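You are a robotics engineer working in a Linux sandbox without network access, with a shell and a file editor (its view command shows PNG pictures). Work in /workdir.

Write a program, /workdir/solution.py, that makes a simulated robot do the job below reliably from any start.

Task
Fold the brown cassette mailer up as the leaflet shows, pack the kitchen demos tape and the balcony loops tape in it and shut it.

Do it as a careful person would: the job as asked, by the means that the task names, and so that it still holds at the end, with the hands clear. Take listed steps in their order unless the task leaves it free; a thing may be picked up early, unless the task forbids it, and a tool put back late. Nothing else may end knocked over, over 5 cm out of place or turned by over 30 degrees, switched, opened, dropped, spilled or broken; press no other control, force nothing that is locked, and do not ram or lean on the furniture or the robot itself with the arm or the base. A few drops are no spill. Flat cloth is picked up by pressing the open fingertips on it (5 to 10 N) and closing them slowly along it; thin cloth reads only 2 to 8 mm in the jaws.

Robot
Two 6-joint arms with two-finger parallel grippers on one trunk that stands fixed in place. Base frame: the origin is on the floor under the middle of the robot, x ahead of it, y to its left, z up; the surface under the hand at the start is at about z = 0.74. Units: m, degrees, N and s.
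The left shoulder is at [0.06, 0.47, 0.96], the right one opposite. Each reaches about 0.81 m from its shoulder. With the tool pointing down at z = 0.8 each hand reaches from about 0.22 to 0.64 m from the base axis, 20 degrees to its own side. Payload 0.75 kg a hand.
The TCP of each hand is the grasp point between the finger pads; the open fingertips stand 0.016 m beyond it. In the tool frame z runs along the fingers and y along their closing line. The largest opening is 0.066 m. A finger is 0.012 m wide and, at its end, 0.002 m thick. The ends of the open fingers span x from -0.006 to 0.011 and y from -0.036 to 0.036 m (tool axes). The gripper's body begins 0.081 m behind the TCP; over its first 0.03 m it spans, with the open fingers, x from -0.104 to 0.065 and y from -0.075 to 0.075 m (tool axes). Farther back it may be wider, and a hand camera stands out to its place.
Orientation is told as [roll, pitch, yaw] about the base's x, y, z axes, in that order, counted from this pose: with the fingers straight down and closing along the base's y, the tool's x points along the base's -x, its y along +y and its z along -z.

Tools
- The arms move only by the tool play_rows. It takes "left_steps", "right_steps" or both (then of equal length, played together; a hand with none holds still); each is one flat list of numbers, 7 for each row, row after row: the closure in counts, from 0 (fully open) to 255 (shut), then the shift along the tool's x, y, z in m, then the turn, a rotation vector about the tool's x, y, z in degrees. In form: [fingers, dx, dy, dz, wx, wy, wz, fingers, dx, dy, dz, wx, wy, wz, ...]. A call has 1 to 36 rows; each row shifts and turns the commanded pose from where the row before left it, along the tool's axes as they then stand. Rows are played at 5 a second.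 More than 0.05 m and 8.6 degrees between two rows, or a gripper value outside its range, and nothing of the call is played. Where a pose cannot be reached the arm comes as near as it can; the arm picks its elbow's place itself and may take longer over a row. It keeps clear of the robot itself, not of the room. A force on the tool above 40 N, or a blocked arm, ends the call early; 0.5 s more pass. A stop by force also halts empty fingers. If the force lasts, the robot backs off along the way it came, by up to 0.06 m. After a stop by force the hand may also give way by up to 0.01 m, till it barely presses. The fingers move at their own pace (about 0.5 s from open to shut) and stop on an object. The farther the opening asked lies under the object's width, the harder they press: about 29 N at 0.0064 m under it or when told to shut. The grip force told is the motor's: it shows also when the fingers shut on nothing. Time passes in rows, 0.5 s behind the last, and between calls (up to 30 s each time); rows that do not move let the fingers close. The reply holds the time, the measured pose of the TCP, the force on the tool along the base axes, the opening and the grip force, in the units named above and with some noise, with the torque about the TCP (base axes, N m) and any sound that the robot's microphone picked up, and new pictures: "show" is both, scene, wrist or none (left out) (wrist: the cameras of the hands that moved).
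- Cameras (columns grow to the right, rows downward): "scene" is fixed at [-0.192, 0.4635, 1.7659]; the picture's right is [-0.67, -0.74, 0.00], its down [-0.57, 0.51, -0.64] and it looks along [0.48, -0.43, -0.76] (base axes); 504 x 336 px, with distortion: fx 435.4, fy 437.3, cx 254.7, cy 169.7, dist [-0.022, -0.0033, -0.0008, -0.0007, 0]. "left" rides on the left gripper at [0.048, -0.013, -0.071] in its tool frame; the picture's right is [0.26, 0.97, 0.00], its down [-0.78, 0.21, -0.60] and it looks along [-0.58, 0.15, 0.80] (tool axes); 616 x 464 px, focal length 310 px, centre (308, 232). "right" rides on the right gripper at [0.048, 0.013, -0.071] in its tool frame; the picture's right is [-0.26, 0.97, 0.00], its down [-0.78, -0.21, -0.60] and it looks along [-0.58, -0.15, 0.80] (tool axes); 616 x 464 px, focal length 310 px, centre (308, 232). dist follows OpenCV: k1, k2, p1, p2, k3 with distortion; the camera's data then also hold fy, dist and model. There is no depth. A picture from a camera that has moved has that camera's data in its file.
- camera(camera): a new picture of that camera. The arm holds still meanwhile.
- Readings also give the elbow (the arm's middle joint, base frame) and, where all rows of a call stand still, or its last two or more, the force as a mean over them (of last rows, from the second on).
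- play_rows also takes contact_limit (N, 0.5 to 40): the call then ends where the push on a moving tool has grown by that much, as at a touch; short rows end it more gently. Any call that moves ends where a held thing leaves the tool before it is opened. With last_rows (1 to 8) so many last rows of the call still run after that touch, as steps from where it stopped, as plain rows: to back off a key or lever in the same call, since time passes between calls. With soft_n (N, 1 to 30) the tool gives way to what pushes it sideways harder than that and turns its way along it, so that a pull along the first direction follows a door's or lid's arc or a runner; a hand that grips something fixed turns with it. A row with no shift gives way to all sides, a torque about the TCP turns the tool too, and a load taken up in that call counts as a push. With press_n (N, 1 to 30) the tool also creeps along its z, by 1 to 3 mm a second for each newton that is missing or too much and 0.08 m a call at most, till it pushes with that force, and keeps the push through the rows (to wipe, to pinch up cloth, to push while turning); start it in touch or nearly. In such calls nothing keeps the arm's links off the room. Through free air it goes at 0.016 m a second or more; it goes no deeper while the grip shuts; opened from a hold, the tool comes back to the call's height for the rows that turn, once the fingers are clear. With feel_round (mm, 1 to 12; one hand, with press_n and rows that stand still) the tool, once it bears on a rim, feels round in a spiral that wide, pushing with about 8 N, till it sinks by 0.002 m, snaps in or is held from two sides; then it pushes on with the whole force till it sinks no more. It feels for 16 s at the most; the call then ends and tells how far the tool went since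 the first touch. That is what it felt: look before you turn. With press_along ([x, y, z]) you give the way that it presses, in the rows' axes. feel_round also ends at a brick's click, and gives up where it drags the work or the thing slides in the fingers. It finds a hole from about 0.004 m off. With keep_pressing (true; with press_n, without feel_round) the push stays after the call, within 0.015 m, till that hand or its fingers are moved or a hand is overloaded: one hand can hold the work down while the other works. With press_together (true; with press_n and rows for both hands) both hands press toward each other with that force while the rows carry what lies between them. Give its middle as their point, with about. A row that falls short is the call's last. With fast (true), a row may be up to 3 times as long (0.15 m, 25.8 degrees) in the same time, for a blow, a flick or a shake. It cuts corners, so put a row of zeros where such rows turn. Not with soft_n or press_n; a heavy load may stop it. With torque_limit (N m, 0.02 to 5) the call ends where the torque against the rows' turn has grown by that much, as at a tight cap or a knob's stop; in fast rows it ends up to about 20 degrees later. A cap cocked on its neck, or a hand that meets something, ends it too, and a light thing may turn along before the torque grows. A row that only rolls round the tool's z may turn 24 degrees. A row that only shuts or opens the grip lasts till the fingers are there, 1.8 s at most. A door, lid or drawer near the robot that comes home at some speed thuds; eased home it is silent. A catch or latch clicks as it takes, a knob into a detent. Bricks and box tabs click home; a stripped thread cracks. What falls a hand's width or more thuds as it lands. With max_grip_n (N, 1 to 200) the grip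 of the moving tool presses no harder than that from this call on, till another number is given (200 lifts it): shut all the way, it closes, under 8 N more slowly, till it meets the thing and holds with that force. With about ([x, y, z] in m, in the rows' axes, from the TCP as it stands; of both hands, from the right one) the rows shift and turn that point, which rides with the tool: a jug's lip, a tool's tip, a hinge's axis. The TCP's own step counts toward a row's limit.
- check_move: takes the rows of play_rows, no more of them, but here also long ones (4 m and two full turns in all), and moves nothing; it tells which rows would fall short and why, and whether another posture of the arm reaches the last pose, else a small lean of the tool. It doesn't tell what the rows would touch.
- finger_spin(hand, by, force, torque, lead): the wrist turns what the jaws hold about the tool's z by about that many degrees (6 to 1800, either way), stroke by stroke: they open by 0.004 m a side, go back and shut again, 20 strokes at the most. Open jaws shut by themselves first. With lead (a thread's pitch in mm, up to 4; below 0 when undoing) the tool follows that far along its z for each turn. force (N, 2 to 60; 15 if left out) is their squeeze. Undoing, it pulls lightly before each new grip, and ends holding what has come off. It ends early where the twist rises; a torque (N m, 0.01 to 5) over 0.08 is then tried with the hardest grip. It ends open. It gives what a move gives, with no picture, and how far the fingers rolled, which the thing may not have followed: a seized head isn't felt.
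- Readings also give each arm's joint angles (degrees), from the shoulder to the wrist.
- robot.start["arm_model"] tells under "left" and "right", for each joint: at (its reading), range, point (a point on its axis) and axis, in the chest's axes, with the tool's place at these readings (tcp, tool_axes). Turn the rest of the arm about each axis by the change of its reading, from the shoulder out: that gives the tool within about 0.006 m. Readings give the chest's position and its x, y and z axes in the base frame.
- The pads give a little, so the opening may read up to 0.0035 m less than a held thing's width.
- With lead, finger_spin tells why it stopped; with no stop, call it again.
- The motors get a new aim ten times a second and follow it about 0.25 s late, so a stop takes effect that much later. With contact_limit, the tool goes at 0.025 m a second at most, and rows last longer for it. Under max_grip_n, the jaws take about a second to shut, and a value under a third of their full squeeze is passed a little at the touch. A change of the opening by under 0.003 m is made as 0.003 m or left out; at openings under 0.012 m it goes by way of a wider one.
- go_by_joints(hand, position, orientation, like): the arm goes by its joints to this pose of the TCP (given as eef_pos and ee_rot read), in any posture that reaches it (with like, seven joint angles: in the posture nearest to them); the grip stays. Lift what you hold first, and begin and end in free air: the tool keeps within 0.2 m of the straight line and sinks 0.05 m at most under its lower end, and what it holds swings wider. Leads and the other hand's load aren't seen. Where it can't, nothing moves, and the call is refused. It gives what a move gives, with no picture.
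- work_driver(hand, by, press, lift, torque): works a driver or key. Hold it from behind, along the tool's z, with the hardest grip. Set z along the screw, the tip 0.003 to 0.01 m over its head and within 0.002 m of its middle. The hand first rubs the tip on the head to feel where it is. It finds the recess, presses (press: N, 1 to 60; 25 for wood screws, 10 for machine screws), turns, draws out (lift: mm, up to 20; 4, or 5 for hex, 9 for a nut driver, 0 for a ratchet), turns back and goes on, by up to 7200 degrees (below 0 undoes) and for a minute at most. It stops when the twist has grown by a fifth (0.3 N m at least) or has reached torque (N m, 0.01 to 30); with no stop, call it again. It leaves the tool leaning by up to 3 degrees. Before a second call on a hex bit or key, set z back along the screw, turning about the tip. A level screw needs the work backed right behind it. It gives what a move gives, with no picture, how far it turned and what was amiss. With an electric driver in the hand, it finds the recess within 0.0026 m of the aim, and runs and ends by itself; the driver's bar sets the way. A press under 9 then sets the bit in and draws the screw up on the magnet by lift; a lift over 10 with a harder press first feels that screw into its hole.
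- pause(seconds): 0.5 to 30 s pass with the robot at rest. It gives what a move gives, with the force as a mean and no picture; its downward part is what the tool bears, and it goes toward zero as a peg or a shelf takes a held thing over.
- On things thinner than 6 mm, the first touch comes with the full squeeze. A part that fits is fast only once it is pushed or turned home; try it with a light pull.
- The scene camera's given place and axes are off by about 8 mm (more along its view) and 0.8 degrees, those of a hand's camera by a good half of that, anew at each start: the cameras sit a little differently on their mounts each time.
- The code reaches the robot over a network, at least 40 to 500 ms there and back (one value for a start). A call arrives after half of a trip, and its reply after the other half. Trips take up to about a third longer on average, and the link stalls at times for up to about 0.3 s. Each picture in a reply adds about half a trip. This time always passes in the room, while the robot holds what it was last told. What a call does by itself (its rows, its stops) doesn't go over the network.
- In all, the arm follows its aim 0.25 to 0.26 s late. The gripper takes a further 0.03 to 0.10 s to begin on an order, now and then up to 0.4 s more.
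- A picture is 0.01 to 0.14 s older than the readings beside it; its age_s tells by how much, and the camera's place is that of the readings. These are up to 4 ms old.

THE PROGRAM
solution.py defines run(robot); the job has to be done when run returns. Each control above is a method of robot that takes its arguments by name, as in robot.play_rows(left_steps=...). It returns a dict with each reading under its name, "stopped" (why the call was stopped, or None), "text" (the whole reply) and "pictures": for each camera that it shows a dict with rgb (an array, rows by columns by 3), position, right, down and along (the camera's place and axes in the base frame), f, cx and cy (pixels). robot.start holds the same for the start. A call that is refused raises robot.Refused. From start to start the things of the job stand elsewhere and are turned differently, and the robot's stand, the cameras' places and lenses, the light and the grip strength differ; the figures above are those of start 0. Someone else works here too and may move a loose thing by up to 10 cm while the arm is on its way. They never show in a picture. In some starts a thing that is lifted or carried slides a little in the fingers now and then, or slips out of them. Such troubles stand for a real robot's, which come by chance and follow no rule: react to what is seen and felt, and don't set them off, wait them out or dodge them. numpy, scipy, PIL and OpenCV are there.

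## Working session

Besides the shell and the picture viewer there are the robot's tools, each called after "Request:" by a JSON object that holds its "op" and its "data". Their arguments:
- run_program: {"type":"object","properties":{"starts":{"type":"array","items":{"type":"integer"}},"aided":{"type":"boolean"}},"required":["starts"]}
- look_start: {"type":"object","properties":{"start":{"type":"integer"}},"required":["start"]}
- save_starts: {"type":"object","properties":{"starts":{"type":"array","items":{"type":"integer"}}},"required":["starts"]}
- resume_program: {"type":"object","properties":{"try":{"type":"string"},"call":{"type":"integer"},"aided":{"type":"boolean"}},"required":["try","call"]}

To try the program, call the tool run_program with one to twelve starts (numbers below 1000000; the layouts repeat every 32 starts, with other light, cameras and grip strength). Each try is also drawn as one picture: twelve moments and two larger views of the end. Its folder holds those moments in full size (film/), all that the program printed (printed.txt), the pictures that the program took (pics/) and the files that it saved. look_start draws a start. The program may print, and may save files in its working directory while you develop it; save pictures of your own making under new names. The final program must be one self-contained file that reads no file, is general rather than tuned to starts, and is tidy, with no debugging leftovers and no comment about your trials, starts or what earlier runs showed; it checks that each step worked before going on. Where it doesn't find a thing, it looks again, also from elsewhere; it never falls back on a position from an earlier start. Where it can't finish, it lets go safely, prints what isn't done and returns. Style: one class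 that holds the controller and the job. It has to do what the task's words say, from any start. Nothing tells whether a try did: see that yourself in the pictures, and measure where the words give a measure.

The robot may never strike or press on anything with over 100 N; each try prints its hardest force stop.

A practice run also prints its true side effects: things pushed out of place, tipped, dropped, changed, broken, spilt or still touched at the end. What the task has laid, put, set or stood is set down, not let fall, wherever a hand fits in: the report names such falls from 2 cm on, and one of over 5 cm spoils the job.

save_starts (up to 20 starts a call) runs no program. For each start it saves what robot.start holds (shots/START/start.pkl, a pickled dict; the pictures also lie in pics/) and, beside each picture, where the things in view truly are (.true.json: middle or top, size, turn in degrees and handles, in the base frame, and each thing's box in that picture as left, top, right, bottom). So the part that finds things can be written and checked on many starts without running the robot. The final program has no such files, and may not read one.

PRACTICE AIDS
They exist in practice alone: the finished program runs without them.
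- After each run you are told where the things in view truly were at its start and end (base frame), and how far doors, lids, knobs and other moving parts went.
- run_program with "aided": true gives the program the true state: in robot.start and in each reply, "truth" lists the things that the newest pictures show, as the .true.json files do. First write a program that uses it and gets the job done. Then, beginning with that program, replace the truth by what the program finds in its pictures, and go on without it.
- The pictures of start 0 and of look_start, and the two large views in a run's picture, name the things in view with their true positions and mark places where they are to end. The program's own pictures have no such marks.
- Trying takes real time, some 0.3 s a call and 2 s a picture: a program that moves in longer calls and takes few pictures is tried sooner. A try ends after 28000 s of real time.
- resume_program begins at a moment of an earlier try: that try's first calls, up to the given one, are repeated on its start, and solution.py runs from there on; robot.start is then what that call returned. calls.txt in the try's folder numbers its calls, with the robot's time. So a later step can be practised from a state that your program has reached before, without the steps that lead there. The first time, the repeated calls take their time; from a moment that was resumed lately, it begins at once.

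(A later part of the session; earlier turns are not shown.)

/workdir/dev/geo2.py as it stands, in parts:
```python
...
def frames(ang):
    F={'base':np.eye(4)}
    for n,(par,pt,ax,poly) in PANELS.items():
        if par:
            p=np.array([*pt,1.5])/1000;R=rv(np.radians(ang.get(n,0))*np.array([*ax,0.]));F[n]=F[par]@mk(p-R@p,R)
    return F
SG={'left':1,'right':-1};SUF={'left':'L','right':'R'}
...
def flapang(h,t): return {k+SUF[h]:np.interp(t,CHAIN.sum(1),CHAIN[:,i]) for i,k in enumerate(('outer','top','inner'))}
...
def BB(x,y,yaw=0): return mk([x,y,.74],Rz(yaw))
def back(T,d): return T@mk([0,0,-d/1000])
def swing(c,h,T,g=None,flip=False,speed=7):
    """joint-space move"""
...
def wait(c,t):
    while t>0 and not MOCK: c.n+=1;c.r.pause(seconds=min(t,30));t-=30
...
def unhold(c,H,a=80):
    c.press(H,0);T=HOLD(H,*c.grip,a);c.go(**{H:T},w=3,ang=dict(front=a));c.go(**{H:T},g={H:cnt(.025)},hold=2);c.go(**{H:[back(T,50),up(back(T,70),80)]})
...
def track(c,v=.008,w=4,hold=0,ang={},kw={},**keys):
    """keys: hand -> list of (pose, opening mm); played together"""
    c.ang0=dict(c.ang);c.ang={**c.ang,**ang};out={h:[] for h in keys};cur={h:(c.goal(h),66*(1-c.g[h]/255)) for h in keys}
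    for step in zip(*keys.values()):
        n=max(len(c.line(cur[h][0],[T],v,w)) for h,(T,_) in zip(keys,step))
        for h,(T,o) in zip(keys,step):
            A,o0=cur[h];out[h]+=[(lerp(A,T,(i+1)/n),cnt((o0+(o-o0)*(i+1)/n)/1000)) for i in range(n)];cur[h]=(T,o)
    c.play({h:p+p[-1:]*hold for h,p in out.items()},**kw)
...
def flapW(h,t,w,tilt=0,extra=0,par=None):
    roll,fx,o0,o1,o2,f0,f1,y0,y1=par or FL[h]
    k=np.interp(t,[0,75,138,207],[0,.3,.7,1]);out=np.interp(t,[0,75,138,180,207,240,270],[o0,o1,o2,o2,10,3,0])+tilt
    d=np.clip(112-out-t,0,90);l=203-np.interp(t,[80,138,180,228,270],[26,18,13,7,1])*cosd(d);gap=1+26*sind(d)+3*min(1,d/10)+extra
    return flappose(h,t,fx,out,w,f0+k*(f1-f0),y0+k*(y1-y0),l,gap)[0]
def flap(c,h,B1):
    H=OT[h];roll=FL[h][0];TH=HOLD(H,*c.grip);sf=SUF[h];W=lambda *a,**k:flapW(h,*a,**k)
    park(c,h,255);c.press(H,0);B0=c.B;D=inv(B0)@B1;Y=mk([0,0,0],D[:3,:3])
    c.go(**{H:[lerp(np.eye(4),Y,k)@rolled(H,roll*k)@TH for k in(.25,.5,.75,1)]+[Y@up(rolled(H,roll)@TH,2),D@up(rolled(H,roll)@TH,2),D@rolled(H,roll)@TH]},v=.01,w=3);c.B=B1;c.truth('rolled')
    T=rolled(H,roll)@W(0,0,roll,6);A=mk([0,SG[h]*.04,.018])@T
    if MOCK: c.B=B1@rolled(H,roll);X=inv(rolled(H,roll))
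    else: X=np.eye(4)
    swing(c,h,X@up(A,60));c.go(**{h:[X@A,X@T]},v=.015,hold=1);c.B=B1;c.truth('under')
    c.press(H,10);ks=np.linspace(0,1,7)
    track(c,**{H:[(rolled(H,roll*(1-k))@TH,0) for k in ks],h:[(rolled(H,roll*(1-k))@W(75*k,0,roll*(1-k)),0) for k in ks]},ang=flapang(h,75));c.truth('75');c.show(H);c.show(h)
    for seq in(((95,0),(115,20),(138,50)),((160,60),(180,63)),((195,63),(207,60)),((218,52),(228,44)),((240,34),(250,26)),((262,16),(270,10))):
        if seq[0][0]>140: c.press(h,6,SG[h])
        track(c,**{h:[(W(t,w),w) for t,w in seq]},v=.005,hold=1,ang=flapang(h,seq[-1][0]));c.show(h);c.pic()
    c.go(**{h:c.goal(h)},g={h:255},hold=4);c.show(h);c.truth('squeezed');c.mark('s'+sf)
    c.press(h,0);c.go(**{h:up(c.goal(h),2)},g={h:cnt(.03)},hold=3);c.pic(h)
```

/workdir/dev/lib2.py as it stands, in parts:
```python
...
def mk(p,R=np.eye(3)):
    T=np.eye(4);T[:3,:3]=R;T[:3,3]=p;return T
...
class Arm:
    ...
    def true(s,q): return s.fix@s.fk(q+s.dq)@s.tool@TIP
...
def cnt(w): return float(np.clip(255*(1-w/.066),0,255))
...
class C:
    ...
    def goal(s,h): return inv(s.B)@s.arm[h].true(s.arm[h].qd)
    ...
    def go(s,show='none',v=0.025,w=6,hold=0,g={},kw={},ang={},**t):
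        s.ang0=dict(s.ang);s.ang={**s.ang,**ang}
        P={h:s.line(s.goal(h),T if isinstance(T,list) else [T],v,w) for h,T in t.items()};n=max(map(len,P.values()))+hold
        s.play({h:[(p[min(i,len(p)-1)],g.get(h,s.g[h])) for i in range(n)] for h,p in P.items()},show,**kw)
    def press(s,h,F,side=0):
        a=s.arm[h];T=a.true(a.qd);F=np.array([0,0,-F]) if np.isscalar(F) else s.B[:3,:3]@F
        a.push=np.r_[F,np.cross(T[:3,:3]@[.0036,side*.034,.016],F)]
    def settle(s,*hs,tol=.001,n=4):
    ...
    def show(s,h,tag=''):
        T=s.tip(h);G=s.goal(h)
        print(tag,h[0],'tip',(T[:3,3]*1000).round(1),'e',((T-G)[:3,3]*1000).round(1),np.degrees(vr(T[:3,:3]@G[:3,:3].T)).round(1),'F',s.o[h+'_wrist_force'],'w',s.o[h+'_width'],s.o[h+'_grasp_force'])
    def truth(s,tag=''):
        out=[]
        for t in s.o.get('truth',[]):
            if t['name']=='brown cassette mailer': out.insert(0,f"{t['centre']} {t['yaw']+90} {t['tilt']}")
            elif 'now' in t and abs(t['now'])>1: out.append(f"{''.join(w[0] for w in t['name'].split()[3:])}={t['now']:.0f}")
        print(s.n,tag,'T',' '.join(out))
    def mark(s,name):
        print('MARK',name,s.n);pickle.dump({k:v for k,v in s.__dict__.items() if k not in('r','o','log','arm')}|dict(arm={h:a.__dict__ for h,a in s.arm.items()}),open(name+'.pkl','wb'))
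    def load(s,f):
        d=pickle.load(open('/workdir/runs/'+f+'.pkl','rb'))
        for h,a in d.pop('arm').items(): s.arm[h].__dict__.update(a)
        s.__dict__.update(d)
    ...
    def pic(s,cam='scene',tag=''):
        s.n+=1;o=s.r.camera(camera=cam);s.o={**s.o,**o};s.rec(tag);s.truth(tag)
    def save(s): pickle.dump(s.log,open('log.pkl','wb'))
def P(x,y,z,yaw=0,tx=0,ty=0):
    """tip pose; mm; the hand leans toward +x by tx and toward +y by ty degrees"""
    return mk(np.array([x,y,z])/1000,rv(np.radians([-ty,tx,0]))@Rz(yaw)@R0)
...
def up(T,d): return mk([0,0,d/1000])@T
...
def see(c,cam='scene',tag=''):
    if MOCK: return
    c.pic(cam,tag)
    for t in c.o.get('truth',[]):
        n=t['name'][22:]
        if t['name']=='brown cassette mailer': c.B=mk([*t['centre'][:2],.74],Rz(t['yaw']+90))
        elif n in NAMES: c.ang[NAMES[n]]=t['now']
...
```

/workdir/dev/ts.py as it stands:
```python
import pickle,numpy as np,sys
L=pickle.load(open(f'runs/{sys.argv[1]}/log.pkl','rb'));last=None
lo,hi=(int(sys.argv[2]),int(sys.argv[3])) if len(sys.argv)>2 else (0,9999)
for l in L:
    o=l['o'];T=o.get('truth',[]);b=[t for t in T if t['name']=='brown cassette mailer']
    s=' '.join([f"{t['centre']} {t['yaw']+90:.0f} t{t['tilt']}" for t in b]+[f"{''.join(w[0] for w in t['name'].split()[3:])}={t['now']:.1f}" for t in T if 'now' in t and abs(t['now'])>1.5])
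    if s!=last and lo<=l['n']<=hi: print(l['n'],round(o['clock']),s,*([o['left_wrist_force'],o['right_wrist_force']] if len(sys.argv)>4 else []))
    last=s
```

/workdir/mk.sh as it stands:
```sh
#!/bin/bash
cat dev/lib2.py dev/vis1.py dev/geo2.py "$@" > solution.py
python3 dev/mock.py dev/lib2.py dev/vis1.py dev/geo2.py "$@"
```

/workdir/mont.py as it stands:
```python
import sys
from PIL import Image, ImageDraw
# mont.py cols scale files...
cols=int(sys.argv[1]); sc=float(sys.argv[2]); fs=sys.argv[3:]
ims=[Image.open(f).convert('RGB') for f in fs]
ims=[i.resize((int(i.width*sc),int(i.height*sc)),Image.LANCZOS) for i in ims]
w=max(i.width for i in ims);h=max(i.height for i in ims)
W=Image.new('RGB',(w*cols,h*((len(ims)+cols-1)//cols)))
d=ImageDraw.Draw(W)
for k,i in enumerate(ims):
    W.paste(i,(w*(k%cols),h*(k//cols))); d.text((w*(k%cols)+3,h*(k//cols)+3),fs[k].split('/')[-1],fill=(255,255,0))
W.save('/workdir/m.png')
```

View /workdir/m.png

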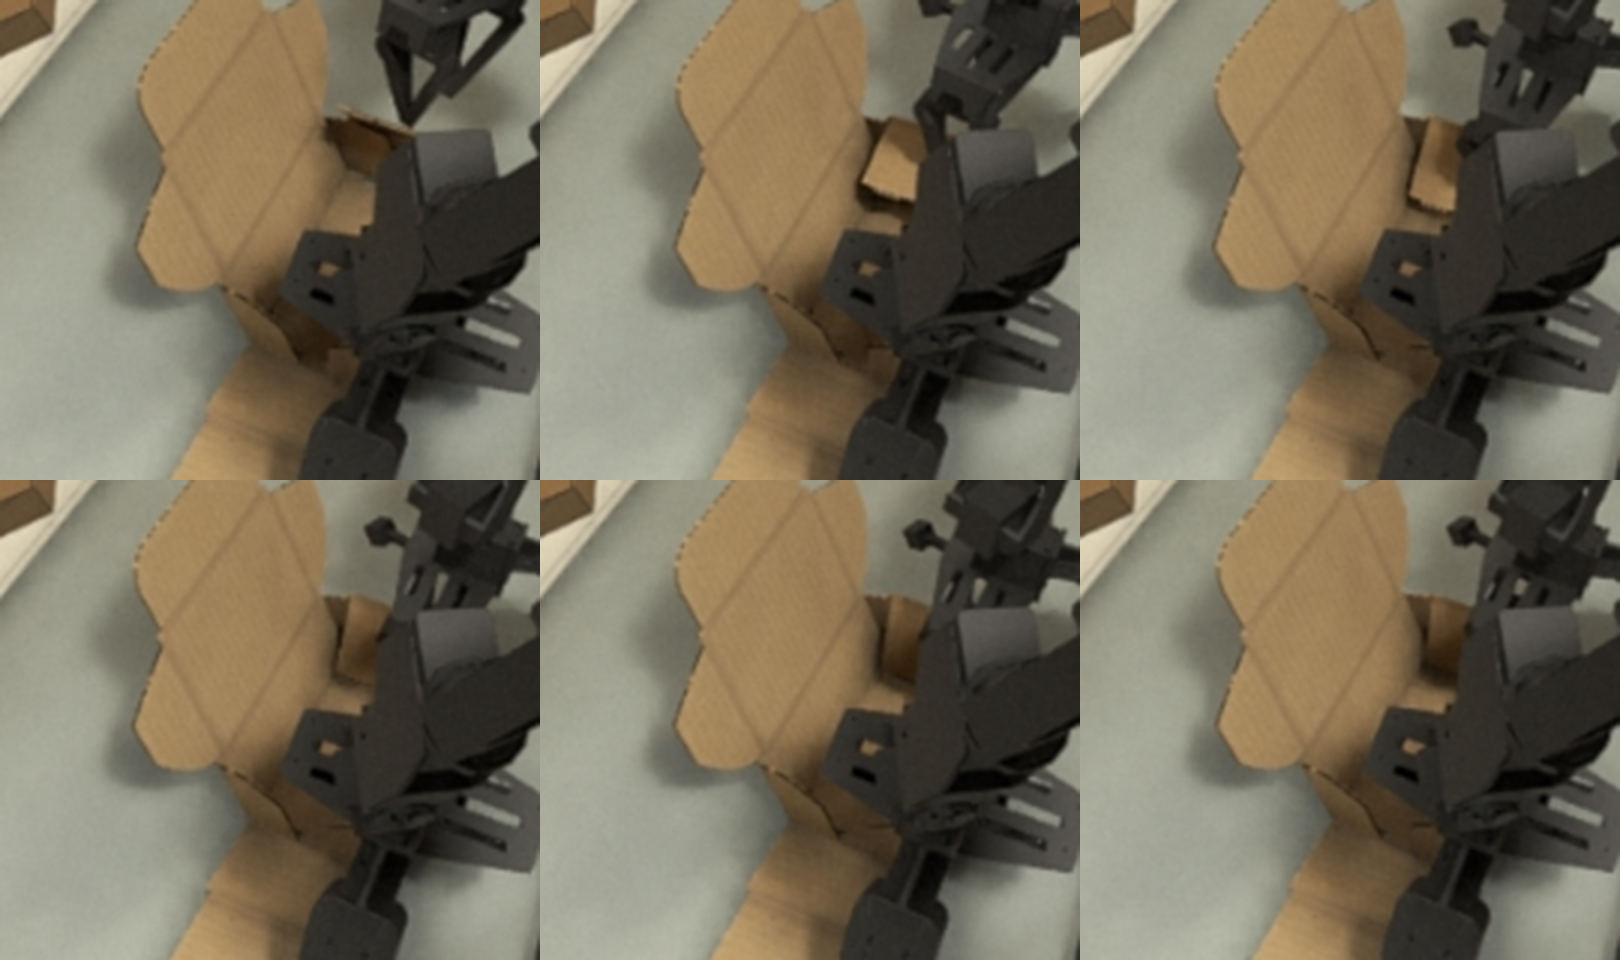

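View /workdir/runs/035_start2/pics/238_right.png

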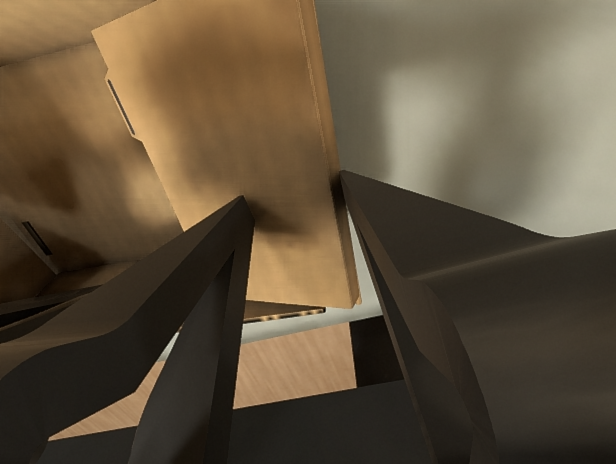

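```bash
cd /workdir; cat dev/e14.py dev/e15.py dev/e16.py dev/e17.py; for r in 029 030 031; do echo == $r; python3 dev/ts.py ${r}_start2 40 200 | cut -c1-120 | tail -32; done
```

```text
def run(robot):
    c=C(robot);c.load('014_start2/a');c.B=mk([.3238,.168,.74]);h='left'
    try:
        pinch(c,h,(76,126.8),(0,1),0,6,25,46.8,0,34,'bearL');see(c)
        pinch(c,h,(76,126.8),(0,1),0,7,25,46.8,c.ang['bearL'],60,'bearL');see(c)
        rest=c.ang['bearL'];c.mark('a')
        if rest<20: return
        E=lambda th,e,dz=0:G('bearL',dict(back=th,bearL=e),76,106,239,-1,dz)
        T=E(0,52);T[:3,3]=E(0,rest,2)[:3,3];A=T@mk([0,0,-.035])
        c.go(left=up(c.goal(h),120));c.jump(h,up(A,130),True);c.go(left=A,g={h:cnt(.028)},hold=1);c.settle(h);c.show(h);c.pic(h)
        c.go(left=T,v=.008,hold=1);c.show(h)
        c.go(left=[lerp(T,E(0,52),t) for t in(.01,.2,.5,1)],g={h:255},hold=1,ang=dict(bearL=52));c.show(h);c.pic()
        for tt in((5,20,45),(60,70,90),(110,125,138)):
            es=np.interp(tt,[0,20,45,70,90,110,138],[52,46,35,15,0,-14,-26])
            c.go(left=[E(t,e) for t,e in zip(tt,es)],w=4,ang=dict(back=tt[-1],bearL=es[-1]));c.show(h);c.pic()
        c.go(left=[E(115,-16),E(90,-8)],w=5,ang=dict(back=90,bearL=-8));c.pic()
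        B1=mk([.44,.2,.74]);T=inv(c.B)@B1@E(90,-8)
        c.go(left=[up(E(90,-8),4),up(T,4),T],v=.012,hold=1);c.B=B1
        c.go(left=c.goal(h),g={h:cnt(.02)},hold=2);c.go(left=c.goal(h)@mk([0,0,-.06]));see(c);c.go(left=up(c.goal(h),150));see(c,h)
        c.mark('b')
    finally: c.save()
def run(robot):
    c=C(robot);c.load('029_start2/a');fromlog(c,'029_start2',54,dict(left=255));h='left'
    try:
        E=lambda th,dz=0:G('bearL',dict(back=th,bearL=np.interp(th,[0,20,45,70,90,110,138,160],[52,46,35,15,0,-14,-26,-26])),76,106,239,-1,dz)
        def test(top):
            c.go(left=[E(t) for t in np.linspace(top,80,6)],w=6,ang=dict(back=80,bearL=7));c.go(left=c.goal(h),g={h:cnt(.03)},hold=4);c.truth('open')
            if not MOCK: c.r.pause(seconds=10)
            c.pic();c.go(left=c.goal(h),g={h:255},hold=2)
        if not MOCK: c.r.pause(seconds=30);c.r.pause(seconds=30)
        test(138)
        c.go(left=[E(t) for t in np.linspace(80,150,8)],w=6,hold=2,ang=dict(back=150,bearL=-26));c.truth('top')
        test(150)
    finally: c.save()
def run(robot):
    c=C(robot);c.load('029_start2/a');fromlog(c,'029_start2',54,dict(left=255));h='left'
    try:
        endwall(c,'back',BB(.405,.24,-22))
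        c.go(left=up(c.goal(h),130));swing(c,h,P(-76,150,170),0)
        liftear(c,'front');c.mark('a');foldwall(c,'front');endwall(c,'front',BB(.35,.195,0));c.go(left=up(c.goal(h),100));c.mark('b')
    finally: c.save()
def run(robot):
    c=C(robot);c.load('031_start2/b')
    try:
        c.B=BB(.346,.191,-5);c.ang=dict(front=78,back=75)
        for H in('right','left'):
            h=OT[H];park(c,h);hold(c,H);ear(c,h,'front');ear(c,h,'back');c.pic(h)
            if H=='right': unhold(c,H);see(c)
        c.mark('a')
    finally: c.save()
== 029
47 78 [0.322, 0.164, 0.742] 0 t0 lbe=51.2
49 82 [0.323, 0.164, 0.742] 1 t0 lbe=34.6 bw=43.5
50 82 [0.323, 0.164, 0.742] 1 t0 lbe=34.7 bw=43.6
51 86 [0.322, 0.164, 0.742] 0 t1 bw=87.4
52 86 [0.322, 0.164, 0.742] 0 t1 bw=87.6
53 90 [0.322, 0.164, 0.742] 0 t0 lbe=-25.7 bw=137.0
54 90 [0.322, 0.164, 0.741] 0 t0 lbe=-25.7 bw=137.1 rbe=-2.1
55 94 [0.323, 0.164, 0.742] 0 t0 lbe=-8.0 bw=89.6
56 94 [0.323, 0.164, 0.742] 0 t0 lbe=-8.1 bw=89.5
57 97 [0.441, 0.198, 0.743] 0 t1 lbe=-7.3 bw=88.9
58 99 [0.44, 0.198, 0.741] 0 t0 bw=69.0
59 100 [0.439, 0.199, 0.741] 1 t0 bw=67.0
== 030
55 156 [0.327, 0.16, 0.742] 4 t0 lbe=3.4 bw=79.7
56 158 [0.327, 0.16, 0.741] 4 t0 lbe=3.4 bw=78.6
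58 170 [0.326, 0.159, 0.742] 5 t0 lbe=3.3 bw=79.0
59 175 [0.318, 0.164, 0.743] -2 t1 lbe=-22.0 bw=142.0 rbe=-10.2
60 179 [0.327, 0.158, 0.753] 3 t6 lbe=4.9 low=3.0 lwt=1.6 bw=80.6
61 181 [0.337, 0.153, 0.742] 10 t0 bw=79.1
63 193 [0.336, 0.153, 0.742] 11 t0 lbe=-2.7 bw=79.3
== 031
57 156 [0.326, 0.16, 0.742] 4 t0 lbe=4.0 bw=82.6
58 159 [0.416, 0.224, 0.743] -12 t1 lbe=-1.9 bw=82.7
59 161 [0.417, 0.224, 0.741] -12 t0 lbe=-1.9 bw=79.5
68 175 [0.417, 0.224, 0.742] -12 t0 lbe=-1.9 bw=79.4
69 181 [0.417, 0.225, 0.742] -12 t0 lbe=-1.9 bw=79.3
70 183 [0.417, 0.225, 0.742] -11 t0 lfe=4.9 lbe=-1.9 bw=78.5
71 184 [0.416, 0.225, 0.742] -11 t0 lfe=4.9 lbe=-1.9 bw=78.3
78 197 [0.416, 0.226, 0.742] -11 t0 lfe=4.8 lbe=-1.9 bw=78.3
79 200 [0.416, 0.225, 0.742] -10 t0 lfe=60.4 lbe=-1.9 bw=78.2
80 201 [0.416, 0.223, 0.741] -10 t0 lfe=27.7 lbe=-1.9 bw=77.8
81 202 [0.417, 0.222, 0.741] -10 t0 lfe=27.7 lbe=-1.9 bw=77.6
90 221 [0.418, 0.223, 0.741] -10 t0 lfe=55.1 lbe=-1.9 bw=76.6
91 224 [0.417, 0.223, 0.742] -11 t0 lfe=33.7 fw=43.0 lbe=-1.9 bw=76.1
92 228 [0.416, 0.223, 0.742] -11 t0 lbe=-1.9 fw=88.1 bw=76.1
93 232 [0.417, 0.223, 0.742] -10 t0 lfe=-19.5 lbe=-1.9 fw=130.3 bw=76.1
96 296 [0.418, 0.224, 0.742] -10 t1 lfe=8.0 lbe=-1.9 fw=83.0 bw=75.6
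97 299 [0.346, 0.191, 0.742] -5 t0 lfe=3.4 lbe=-1.9 fw=82.2 bw=75.3
98 301 [0.346, 0.191, 0.741] -5 t0 lfe=3.4 lbe=-1.9 fw=78.1 bw=75.3
```

```bash
cd /workdir; for r in 032 033; do echo == $r; python3 dev/ts.py ${r}_start2 100 200 | cut -c1-120; done; python3 - <<'E'
import json,glob
d=json.load(open(glob.glob('shots/2/pics/*scene.true.json')[0])) if glob.glob('shots/2/pics/*scene.true.json') else None
print(glob.glob('shots/2/*'),glob.glob('shots/2/pics/*'))
for t in (d if isinstance(d,list) else d.get('things',d))[:6]: print(t)
E
```

```text
== 032
102 308 [0.346, 0.191, 0.741] -5 t0 lfe=3.4 lbe=-1.9 bw=75.3
103 311 [0.346, 0.191, 0.741] -5 t0 bw=75.3 lfe=3.4 lbe=-1.9
107 317 [0.346, 0.191, 0.742] -5 t0 bw=75.0 lfe=3.4 lbe=-1.9
108 319 [0.346, 0.192, 0.742] -5 t0 bw=74.8 lfe=3.4 lbe=-1.9
109 320 [0.346, 0.191, 0.741] -5 t0 bw=74.8 lfe=3.4 lbe=-1.9
111 325 [0.346, 0.192, 0.741] -5 t0 lfe=3.4 bw=74.8 lbe=-1.9
112 328 [0.346, 0.192, 0.741] -5 t0 lfe=61.0 lbe=-1.9 bw=74.8
113 330 [0.346, 0.192, 0.741] -5 t0 lfe=137.4 lbe=-1.9 bw=74.8
114 331 [0.346, 0.192, 0.741] -5 t0 lfe=137.9 lbe=-1.9 bw=74.8
117 395 [0.346, 0.192, 0.741] -5 t0 lfe=83.3 lbe=-1.8 bw=74.7
118 397 [0.346, 0.192, 0.741] -5 t0 lfe=83.3 bw=74.7 lbe=-1.8
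120 403 [0.346, 0.192, 0.741] -5 t0 lbe=-1.8 lfe=83.3 bw=74.7
121 406 [0.346, 0.192, 0.742] -5 t0 lbe=59.3 lfe=83.3 bw=75.5
122 408 [0.346, 0.192, 0.741] -5 t0 lbe=128.6 lfe=83.2 bw=67.5
126 473 [0.346, 0.192, 0.741] -5 t0 lbe=75.1 lfe=83.2 bw=67.5
127 475 [0.346, 0.192, 0.741] -5 t0 lfe=83.2 bw=67.5 lbe=75.1
128 475 [0.346, 0.192, 0.741] -5 t0 fw=87.7 lfe=83.2 bw=67.5 lbe=75.1
129 476 [0.347, 0.192, 0.742] -5 t0 fw=80.2 lfe=83.2 bw=67.5 lbe=75.1
130 478 [0.346, 0.193, 0.741] -5 t0 fw=78.3 lfe=83.2 bw=67.5 lbe=75.1
131 480 [0.346, 0.193, 0.741] -5 t0 lbe=75.1 lfe=83.2 fw=78.3
133 484 [0.346, 0.193, 0.741] -5 t0 lbe=75.1 lfe=83.2 bw=67.5 fw=78.3
134 487 [0.346, 0.193, 0.741] -5 t0 lfe=83.2 fw=78.3 lbe=75.1 bw=67.5
137 491 [0.346, 0.193, 0.741] -5 t0 fw=78.3 lfe=83.2 lbe=75.1 bw=67.5
138 493 [0.346, 0.192, 0.742] -5 t0 fw=77.8 lfe=83.2 lbe=75.1 bw=67.6
139 494 [0.346, 0.193, 0.742] -5 t1 fw=86.7 lfe=83.2 lbe=75.1 bw=67.7
140 495 [0.346, 0.193, 0.741] -5 t0 fw=87.5 lfe=83.2 lbe=75.1 bw=67.8
141 499 [0.346, 0.193, 0.741] -5 t0 fw=87.6 lfe=83.2 lbe=75.1 bw=67.8
143 505 [0.346, 0.194, 0.741] -4 t0 rfe=66.7 fw=87.8 lfe=83.2 lbe=75.1 bw=67.8
144 507 [0.346, 0.194, 0.741] -4 t0 rfe=136.7 fw=87.7 lfe=83.2 lbe=75.1 bw=67.8
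145 508 [0.346, 0.194, 0.741] -4 t0 rfe=137.6 fw=87.7 lfe=83.2 bw=67.8 lbe=75.1
148 572 [0.346, 0.193, 0.741] -4 t0 rfe=83.4 fw=87.7 lfe=83.1 lbe=75.0 bw=67.8
149 574 [0.346, 0.193, 0.741] -4 t0 fw=87.7 lfe=83.1 lbe=75.0 rfe=83.3 bw=67.8
151 578 [0.346, 0.194, 0.741] -4 t0 fw=87.7 rbe=-7.5 lfe=83.1 rfe=83.3 lbe=75.0 bw=52.9
152 581 [0.348, 0.197, 0.741] -2 t0 fw=87.8 rbe=57.2 lfe=83.1 rfe=83.3 lbe=75.0 bw=89.6
153 584 [0.348, 0.197, 0.741] -2 t0 rbe=123.9 fw=87.8 lfe=83.1 rfe=83.3 bw=68.1 lbe=75.0
154 585 [0.348, 0.197, 0.741] -2 t0 rbe=125.1 fw=87.8 lfe=83.1 rfe=83.3 bw=68.0 lbe=75.0
157 648 [0.348, 0.196, 0.741] -3 t0 fw=87.7 rbe=77.2 lfe=83.0 rfe=83.3 lbe=75.0 bw=68.0
158 650 [0.348, 0.195, 0.741] -3 t0 fw=87.7 lfe=83.0 lbe=75.0 rfe=83.3 bw=68.0 rbe=77.2
== 033
160 655 [0.348, 0.195, 0.741] -3 t0 fw=87.7 lfe=83.0 lbe=75.0 rfe=83.3 bw=68.0 rbe=77.2
161 656 [0.345, 0.192, 0.742] -5 t0 fw=79.7 lfe=83.0 rfe=83.3 lbe=75.0 bw=68.4 rbe=77.1
162 658 [0.345, 0.193, 0.741] -5 t0 fw=78.4 lfe=83.0 rfe=83.3 lbe=75.0 bw=68.4 rbe=77.1
163 660 [0.345, 0.193, 0.741] -5 t0 lfe=83.0 fw=78.4 lbe=75.0 bw=68.4 rfe=83.3 rbe=77.1
167 670 [0.345, 0.193, 0.741] -5 t0 fw=78.4 lfe=83.0 lbe=75.0 rfe=83.3 bw=68.4 rbe=77.1
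168 671 [0.345, 0.193, 0.742] -5 t0 fw=77.7 lfe=83.0 lbe=74.9 rfe=83.3 bw=68.5 rbe=77.1
169 673 [0.345, 0.194, 0.742] -5 t0 fw=87.7 lfe=83.0 lbe=74.9 bw=68.7 rfe=83.3 rbe=77.1
172 680 [0.338, 0.134, 0.778] -5 t25 fw=87.7 lfe=83.0 low=24.0 lbe=74.9 bw=68.8 rfe=83.2 rbe=77.1
173 685 [0.339, 0.134, 0.777] -5 t25 fw=87.7 lfe=82.9 low=24.0 lbe=74.9 bw=68.8 rfe=83.2 rbe=77.1
174 687 [0.341, 0.139, 0.77] -4 t19 riw=13.4 fw=88.0 lfe=82.9 rwt=13.5 low=18.4 lbe=74.9 bw=68.8 rfe=83.2 rbe=77.1
175 687 [0.341, 0.139, 0.77] -4 t19 riw=13.5 fw=88.0 lfe=82.9 rwt=13.6 low=18.4 lbe=74.9 bw=68.8 rfe=83.2 rbe=77.1
176 691 [0.337, 0.132, 0.742] -4 t0 fw=89.0 riw=21.9 lfe=79.8 rwt=33.4 low=10.3 row=23.3 rfe=83.3 lbe=74.9 rbe=77.1 bw=6
177 695 [0.338, 0.131, 0.742] -4 t0 riw=20.3 fw=88.2 rwt=56.3 lfe=79.8 row=66.7 rfe=86.9 rbe=79.0 low=10.3 lbe=74.9 bw=6
178 695 [0.338, 0.131, 0.741] -4 t0 riw=20.3 fw=88.2 rwt=56.3 lfe=79.8 row=66.8 rbe=79.1 low=10.3 lbe=74.9 bw=68.8
179 697 [0.338, 0.13, 0.741] -4 t0 riw=17.1 rwt=81.3 fw=88.1 lfe=79.8 row=68.6 rbe=80.0 low=10.3 lbe=74.9 bw=68.8
180 697 [0.338, 0.13, 0.741] -4 t0 riw=16.8 rwt=81.3 fw=88.1 lfe=79.8 row=68.9 rbe=80.1 low=10.3 lbe=74.9 bw=68.8
181 700 [0.338, 0.13, 0.741] -4 t0 riw=6.5 rwt=78.0 fw=88.1 lfe=79.8 row=89.6 rbe=109.7 low=10.3 lbe=74.9 bw=68.4
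183 702 [0.339, 0.131, 0.741] -3 t0 rwt=76.0 riw=10.8 fw=87.8 row=91.1 lfe=79.8 rbe=112.4 low=10.2 lbe=74.9 bw=68.3
184 702 [0.339, 0.131, 0.741] -3 t0 rwt=76.1 riw=10.6 fw=87.9 row=91.1 lfe=79.8 rbe=112.4 low=10.2 lbe=74.9 bw=68.3
185 704 [0.339, 0.131, 0.741] -3 t0 rwt=75.9 riw=14.3 fw=88.0 row=89.3 lfe=79.8 rbe=109.7 low=10.2 lbe=74.8 bw=67.8
186 706 [0.339, 0.131, 0.741] -3 t0 riw=19.7 rwt=76.4 fw=88.0 lfe=79.8 row=80.7 rbe=90.6 low=10.2 lbe=74.8 bw=66.6
187 706 [0.339, 0.131, 0.741] -3 t0 riw=19.7 rwt=76.4 fw=88.0 lfe=79.8 row=80.7 rbe=90.6 low=10.2 lbe=74.8 bw=66.5
188 708 [0.339, 0.13, 0.741] -4 t0 riw=14.0 rwt=66.9 fw=88.0 lfe=79.8 row=70.9 rbe=80.4 low=10.2 lbe=74.8 bw=66.8
189 708 [0.339, 0.13, 0.741] -4 t0 riw=13.9 rwt=66.3 fw=88.0 lfe=79.8 row=71.0 rbe=80.5 low=10.2 lbe=74.8 bw=66.8
190 708 [0.339, 0.13, 0.741] -4 t0 riw=13.8 rwt=65.9 fw=88.0 lfe=79.8 row=71.2 rbe=80.6 low=10.2 lbe=74.8 bw=66.8
['shots/2/start.pkl', 'shots/2/pics'] ['shots/2/pics/000_scene.png', 'shots/2/pics/000_left.json', 'shots/2/pics/000_left.png', 'shots/2/pics/000_scene.json', 'shots/2/pics/000_scene.true.json', 'shots/2/pics/000_right.true.json', 'shots/2/pics/000_right.png', 'shots/2/pics/000_left.true.json', 'shots/2/pics/000_right.json']
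{'name': 'brown cassette mailer', 'centre': [0.336, 0.035, 0.741], 'size': [0.166, 0.105, 0.003], 'yaw': -94.0, 'tilt': 0, 'foot_top_z': [0.74, 0.743], 'box': [249, 178, 319, 246]}
{'name': 'kitchen demos tape', 'centre': [0.395, -0.265, 0.784], 'size': [0.017, 0.109, 0.07], 'yaw': -97.0, 'tilt': 0, 'foot_top_z': [0.749, 0.819], 'box': [275, 95, 316, 129]}
{'name': 'brown cassette mailer inside', 'top': [0.34, 0.035, 0.743], 'size': [0.122, 0.078], 'yaw': -94.0}
{'name': 'balcony loops tape', 'centre': [0.386, -0.344, 0.784], 'size': [0.017, 0.109, 0.07], 'yaw': -97.0, 'tilt': 0, 'foot_top_z': [0.749, 0.819], 'box': [287, 81, 326, 114]}
{'name': 'tape stand', 'centre': [0.39, -0.304, 0.753], 'size': [0.14, 0.13, 0.027], 'yaw': -97.0, 'tilt': 0, 'foot_top_z': [0.74, 0.767], 'box': [269, 107, 329, 137]}
{'name': 'brown cassette mailer front wall', 'centre': [0.255, 0.041, 0.741], 'moves': 'turns', 'axis': [0.07, 1.0, 0.0], 'pivot': [0.283, 0.039, 0.741], 'now': 0.0, 'shut_open': [90.0, 0.0], 'box': [297, 191, 343, 255]}
```

```bash
cd /workdir; python3 - <<'E'
s=open('dev/geo2.py').read()
i=s.index("    for seq in(((95,0),(115,20),(138,50))")
s=s[:i]+'''    track(c,**{h:[(W(t,0),0) for t in(95,115,138,160)]},v=.006,hold=2,ang=flapang(h,160));c.show(h);c.pic();wait(c,20)
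    track(c,**{h:[(W(t,0),0) for t in(138,115,95,75,55)]},v=.01,ang=flapang(h,80));c.go(**{h:up(back(c.goal(h),40),40)});c.pic()
def pressW(H,tf,tb,out=50,yaw=90,r=44.5,l=39):
    s=SG[H];F=frames({'front':tf,'back':tb,'fear'+SUF[H]:82,'bear'+SUF[H]:80})
    a,b=[(F[n+SUF[H]]@np.array([k*(52.5+r),s*(80+l),1.5,1000]))[:3]/1000 for n,k in(('fear',-1),('bear',1))]
    return mk((a+b)/2,P(0,0,0,s*yaw,0,s*out)[:3,:3])@mk([.0084,0,.010]),1000*(b[0]-a[0])-12
def earpress(c,H):
    tf,tb=c.ang['front'],c.ang['back'];T,w=pressW(H,tf,tb)
    swing(c,H,up(back(T,40),50),cnt(w/1000));c.go(**{H:up(T,10)},hold=1);c.settle(H);c.pic(H)
    c.go(**{H:T},v=.004);c.press(H,8);c.go(**{H:T},hold=1,kw=dict(max_grip_n=10));c.show(H);c.truth('on')
    track(c,**{H:[pressW(H,tf+k*(91-tf),tb+k*(91-tb)) for k in np.linspace(0,1,7)[1:]]},hold=3,ang=dict(front=90,back=90));c.show(H);c.pic(H);c.pic()
def roll(c,h):
    W=lambda *a,**k:flapW(h,*a,**k);sf=SUF[h]
    c.go(**{h:[back(W(60,0,0,10),40),W(60,0,0,10)]},v=.015)
    for seq in(((75,0),(95,0),(115,20),(138,50)),((160,60),(180,63)),((195,63),(207,60)),((218,52),(228,44)),((240,34),(250,26)),((262,16),(270,10))):
        if seq[0][0]>200: c.press(h,4,SG[h])
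        track(c,**{h:[(W(t,w),w) for t,w in seq]},v=.005,hold=1,ang=flapang(h,seq[-1][0]));c.show(h);c.pic()
    c.go(**{h:c.goal(h)},g={h:255},hold=4);c.show(h);c.truth('squeezed');c.mark('s'+sf)
    c.press(h,0);c.go(**{h:c.goal(h)},g={h:cnt(.04)},hold=3);c.pic(h)
'''
open('dev/geo2.py','w').write(s)
E
cat > dev/e19.py <<'E'
def run(robot):
    c=C(robot);c.load('033_start2/h')
    try:
        flap(c,'right',BB(.338,.125,-5));unhold(c,'left');see(c);c.mark('a')
        earpress(c,'left');c.mark('b');roll(c,'right');c.go(right=back(c.goal('right'),70));c.pic('right');c.pic();c.mark('c')
    finally: c.save()
E
./mk.sh dev/e19.py
```

```text
 line [118, 4] 21 rows: l finger-fearL -1@11
 line [124, 4] 13 rows: l finger-fearL -1@0
 line [141, 5] 6 rows: r cam-wingR -0@4
 line [141, 5] 5 rows: r cam-wingR -0@0
 line [142, 5] 5 rows: r finger-fearR -2@0, r finger-outerR -0@0, r finger-topR -1@0, r finger-innerR -1@0
```

Request:
{"op": "resume_program", "data": {"try": "033_start2", "call": 170, "aided": true}}

```text
start 2: the program ran to its end; ended at 765 s after 44 calls; force stops 0; side effects: tape mailer left front ear is still touched; tape mailer left back ear is still touched; picture: runs/036_start2/film.png
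truly, at the start (base frame, m): brown cassette mailer middle [0.336, 0.035, 0.741], turned -94.0 degrees; kitchen demos tape middle [0.395, -0.265, 0.784], turned -97.0 degrees; brown cassette mailer inside top [0.34, 0.035, 0.743], turned -94.0 degrees; balcony loops tape middle [0.386, -0.344, 0.784], turned -97.0 degrees; tape stand middle [0.39, -0.304, 0.753], turned -97.0 degrees; brown cassette mailer front wall middle [0.255, 0.041, 0.741], turned to 0.0 degrees (shut 90.0, open 0.0); brown cassette mailer right inner wall middle [0.324, -0.141, 0.741], turned to 0.0 degrees (shut 90.0, open 0.0); brown cassette mailer right front ear middle [0.249, -0.062, 0.741], turned to -0.0 degrees (shut 90.0, open 0.0); brown cassette mailer right wall top middle [0.326, -0.109, 0.741], turned to 0.0 degrees (shut 90.0, open 0.0); brown cassette mailer right outer wall middle [0.328, -0.077, 0.741], turned to -0.0 degrees (shut 90.0, open 0.0); brown cassette mailer back wall middle [0.417, 0.03, 0.741], turned to -0.0 degrees (shut 90.0, open 0.0); brown cassette mailer left front ear middle [0.263, 0.144, 0.741], turned to -0.0 degrees (shut 90.0, open 0.0); brown cassette mailer right back ear middle [0.409, -0.073, 0.741], turned to 0.0 degrees (shut 90.0, open 0.0); brown cassette mailer left outer wall middle [0.344, 0.148, 0.741], turned to -0.0 degrees (shut 90.0, open 0.0); brown cassette mailer left wall top middle [0.346, 0.18, 0.741], turned to 0.0 degrees (shut 90.0, open 0.0); brown cassette mailer left back ear middle [0.423, 0.133, 0.741], turned to 0.0 degrees (shut 90.0, open 0.0)
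truly, at the end (base frame, m): brown cassette mailer middle [0.339, 0.126, 0.741], turned -95.0 degrees; kitchen demos tape middle [0.395, -0.265, 0.784], turned -97.0 degrees; brown cassette mailer inside top [0.343, 0.126, 0.743], turned -95.0 degrees; balcony loops tape middle [0.386, -0.344, 0.784], turned -97.0 degrees; brown cassette mailer left front ear middle [0.317, 0.211, 0.769], turned to 83.9 degrees (shut 90.0, open 0.0); brown cassette mailer left back ear middle [0.378, 0.209, 0.77], turned to 73.9 degrees (shut 90.0, open 0.0); brown cassette mailer right wall top middle [0.332, 0.046, 0.8], turned to 78.4 degrees (shut 90.0, open 0.0); brown cassette mailer left outer wall middle [0.349, 0.238, 0.746], turned to 9.7 degrees (shut 90.0, open 0.0); brown cassette mailer left wall top middle [0.352, 0.27, 0.752], turned to 1.1 degrees (shut 90.0, open 0.0); brown cassette mailer right inner wall middle [0.332, 0.05, 0.772], turned to 100.7 degrees (shut 90.0, open 0.0); brown cassette mailer right outer wall middle [0.331, 0.043, 0.771], turned to 89.6 degrees (shut 90.0, open 0.0); brown cassette mailer right lid wing middle [0.388, 0.028, 0.851], turned to 0.0 degrees (shut 90.0, open 0.0); brown cassette mailer left lid wing middle [0.405, 0.214, 0.851], turned to 0.1 degrees (shut 90.0, open 0.0); brown cassette mailer left inner wall middle [0.355, 0.301, 0.758], turned to 1.1 degrees (shut 90.0, open 0.0); brown cassette mailer front wall middle [0.287, 0.131, 0.77], turned to 90.6 degrees (shut 90.0, open 0.0); brown cassette mailer back wall middle [0.393, 0.121, 0.771], turned to 87.3 degrees (shut 90.0, open 0.0)
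truly, parts that move: brown cassette mailer front wall turns from 90 (shut) to 0 (open) degrees: 0 at the start, 0 to 91.2 on the way, 90.6 at the end; brown cassette mailer right inner wall turns from 90 (shut) to 0 (open) degrees: 0 at the start, 0 to 108.6 on the way, 100.7 at the end; brown cassette mailer right front ear turns from 90 (shut) to 0 (open) degrees: -0 at the start, -0 to 90.1 on the way, 90.1 at the end; brown cassette mailer right wall top turns from 90 (shut) to 0 (open) degrees: 0 at the start, 0 to 99.5 on the way, 78.4 at the end; brown cassette mailer right outer wall turns from 90 (shut) to 0 (open) degrees: -0 at the start, -0 to 90.5 on the way, 89.6 at the end; brown cassette mailer back wall turns from 90 (shut) to 0 (open) degrees: -0 at the start, -0 to 88 on the way, 87.3 at the end; brown cassette mailer left front ear turns from 90 (shut) to 0 (open) degrees: -0 at the start, -0 to 84.3 on the way, 83.9 at the end; brown cassette mailer right back ear turns from 90 (shut) to 0 (open) degrees: 0 at the start, 0 to 95.9 on the way, 90 at the end
w=2 low=10 lbe=75 lwt=1 rwt=30 bw=69 liw=1 row=51 rbe=77
185  T [0.338, 0.126, 0.741] -5.0 0 riw=2 rwt=30 lfe=83 row=51 rbe=77 fw=78 lbe=75 low=10 lwt=1
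MARK a 185
190  T [0.338, 0.126, 0.741] -5.0 0 lbe=75 lfe=83 low=10 lwt=1 riw=2 liw=1 bw=69 fw=78 rwt=30
 l tip [ 6.  73.7 56.4] e [1.2 0.7 1.5] [-0.3 -0.6 -0.2] F [-2.2, 1.7, 7.3] w 0.0445 0.0
192 on T [0.339, 0.126, 0.742] -6.0 0 lbe=74 lfe=83 low=10 lwt=1 liw=1 riw=2 bw=70 fw=78 rwt=30
 l tip [ 1.9 74.8 45.5] e [1.8 1.8 0.2] [-0.1  0.   0.5] F [2.4, 1.7, 7.3] w 0.0143 0.0
194  T [0.338, 0.126, 0.742] -6.0 0 lfe=83 lbe=73 low=10 lwt=1 liw=1 riw=1 fw=91 bw=88 rwt=30
195  T [0.338, 0.126, 0.741] -6.0 0 lfe=83 lbe=73 low=10 lwt=1 liw=1 riw=1 fw=91 bw=88 rwt=30
MARK b 195
 r tip [-11.  -77.3  86.3] e [1.2 1.1 0.6] [ 0.   0.2 -0.3] F [-3.7, -8.1, 0.9] w 0.0499 0.0
198  T [0.338, 0.125, 0.741] -6.0 0 riw=5 lfe=83 lbe=73 low=10 lwt=1 rbe=89 liw=1 fw=91 bw=88
 r tip [ -6.4 -65.3  59.5] e [1.7 1.2 2.6] [ 0.4  0.2 -0.1] F [-2.0, -8.0, 1.9] w 0.0608 0.0
200  T [0.338, 0.125, 0.741] -6.0 0 rwt=75 riw=10 lfe=83 lbe=73 low=10 lwt=1 liw=1 fw=91 bw=88
 r tip [ -3.5 -63.   39.7] e [1.1 2.5 3.2] [ 0.1 -0.1  0.2] F [-2.9, -7.3, 2.4] w 0.0608 0.2
202  T [0.338, 0.125, 0.741] -6.0 0 rwt=99 riw=11 lfe=83 lbe=73 low=10 lwt=1 fw=91 liw=1 bw=88
 r tip [ -6.  -65.3  21.6] e [-0.9  0.1 -1.7] [-0.2  0.2 -0. ] F [-4.3, -8.8, 3.1] w 0.0442 0.6
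204  T [0.338, 0.125, 0.741] -6.0 0 riw=40 rwt=100 lfe=83 lbe=73 low=10 lwt=1 fw=91 liw=1 bw=88
NOTE 205 stopped in row 5 (right hand) the held thing left the tool; the commanded pose is now the measured one
 r tip [ -4.9 -71.3  16.1] e [0. 0. 0.] [0. 0. 0.] F [-2.8, -8.7, 1.8] w 0.0229 22.3
206  T [0.338, 0.125, 0.742] -6.0 0 riw=63 rwt=96 lfe=82 lbe=72 low=10 lwt=1 fw=91 liw=1 bw=88
 r tip [ -3.7 -76.9  15.9] e [ 2.1  3.  10.3] [ 0.9 -0.2 -0.5] F [6.6, 8.8, 0.9] w 0.0101 5.2
208  T [0.339, 0.127, 0.741] -5.0 0 riw=108 rwt=70 lfe=84 lbe=74 low=10 lwt=1 fw=91 liw=1 bw=88
 r tip [ -3.7 -78.1  16.2] e [ 2.1  1.8 10.6] [ 0.6 -0.2 -0.4] F [0.1, -2.0, -0.4] w 0.0083 27.8
209 squeezed T [0.339, 0.126, 0.742] -5.0 0 riw=109 rwt=72 lfe=84 lbe=74 low=10 lwt=1 fw=91 liw=1 bw=87
MARK sR 209
211  T [0.339, 0.126, 0.741] -5.0 0 riw=101 row=90 rwt=78 lfe=84 lbe=74 low=10 lwt=1 fw=91 liw=1 bw=87
213  T [0.339, 0.126, 0.741] -5.0 0 lfe=84 lbe=74 rwt=78 low=10 lwt=1 riw=101 row=90 liw=1 fw=91 bw=87
214  T [0.339, 0.126, 0.741] -5.0 0 lfe=84 lbe=74 rwt=78 low=10 lwt=1 riw=101 row=90 liw=1 fw=91 bw=87
MARK c 214
```

```bash
cd /workdir; grep -n NOTE runs/036_start2/printed.txt; python3 - <<'E'
import pickle
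L=pickle.load(open('runs/036_start2/log.pkl','rb'))
for l in L:
    if l['n'] in(205,207,209,210): print(l['n'],[x for x in l['o']['text'].split('\n') if 'truth' not in x][:40] if l['n']==207 else [k for k in l['o']])
E
ls runs/036_start2/pics; python3 mont.py 2 1 $(ls runs/036_start2/pics/*left.png runs/036_start2/pics/*right.png)
```

```text
26:NOTE 205 stopped in row 5 (right hand) the held thing left the tool; the commanded pose is now the measured one
205 ['stopped', 'text', 'clock', 'left_eef_pos', 'left_ee_rot', 'left_wrist_force', 'left_moment', 'left_width', 'left_grasp_force', 'left_joint angles', 'left_elbow', 'right_eef_pos', 'right_ee_rot', 'right_wrist_force', 'right_moment', 'right_width', 'right_grasp_force', 'right_joint angles', 'right_elbow', "right joints allow a turn about the tool's z of", 'chest position', 'chest axes', 'stopped in row 5 (right hand)', 'truth', 'pictures']
207 ['clock: 759.2', 'left_eef_pos: [0.3399, 0.2153, 0.7904]', 'left_ee_rot: [-1.7, 48.9, 81.1]', 'left_wrist_force: [-1.3, -0.2, 4.7]', 'left_moment: [0.08, -0.09, 0.12]', 'left_width: 0.0143', 'left_grasp_force: 0.0', 'left_joint angles: [19.5, 28.2, 0.0, 128.0, 81.3, 48.1, 30.5]', 'left_elbow: [0.2429, 0.4049, 1.1958]', 'right_eef_pos: [0.3254, 0.0474, 0.7723]', 'right_ee_rot: [-0.1, 7.6, 177.8]', 'right_wrist_force: [6.6, 8.8, 0.9]', 'right_moment: [-0.11, 0.05, -0.08]', 'right_width: 0.0101', 'right_grasp_force: 5.2', 'right_joint angles: [65.3, 58.3, 0.0, 50.4, -7.6, 68.4, -110.0]', 'right_elbow: [0.1799, -0.21, 1.067]', "right joints allow a turn about the tool's z of: [280.0, -60.0]", 'chest position: [-0.0001, -0.0002, 0.9599]', 'chest axes: [[1.0, 0.0, 0.0001], [0.0, 1.0, 0.0001], [-0.0001, -0.0001, 1.0]]']
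209 ['stopped', 'text', 'clock', 'left_eef_pos', 'left_ee_rot', 'left_wrist_force', 'left_mean force', 'left_moment', 'left_width', 'left_grasp_force', 'left_joint angles', 'left_elbow', 'right_eef_pos', 'right_ee_rot', 'right_wrist_force', 'right_mean force', 'right_moment', 'right_width', 'right_grasp_force', 'right_joint angles', 'right_elbow', "right joints allow a turn about the tool's z of", 'chest position', 'chest axes', 'truth', 'pictures']
210 ['stopped', 'text', 'clock', 'left_eef_pos', 'left_ee_rot', 'left_wrist_force', 'left_mean force', 'left_moment', 'left_width', 'left_grasp_force', 'left_joint angles', 'left_elbow', 'right_eef_pos', 'right_ee_rot', 'right_wrist_force', 'right_mean force', 'right_moment', 'right_width', 'right_grasp_force', 'right_joint angles', 'right_elbow', "right joints allow a turn about the tool's z of", 'chest position', 'chest axes', 'truth', 'pictures']
223_scene.json
223_scene.png
227_scene.json
227_scene.png
231_scene.json
231_scene.png
236_left.json
236_left.png
240_left.json
240_left.png
241_scene.json
241_scene.png
244_scene.json
244_scene.png
246_scene.json
246_scene.png
248_scene.json
248_scene.png
250_scene.json
250_scene.png
252_scene.json
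252_scene.png
254_scene.json
254_scene.png
257_right.json
257_right.png
259_right.json
259_right.png
260_scene.json
260_scene.png
```

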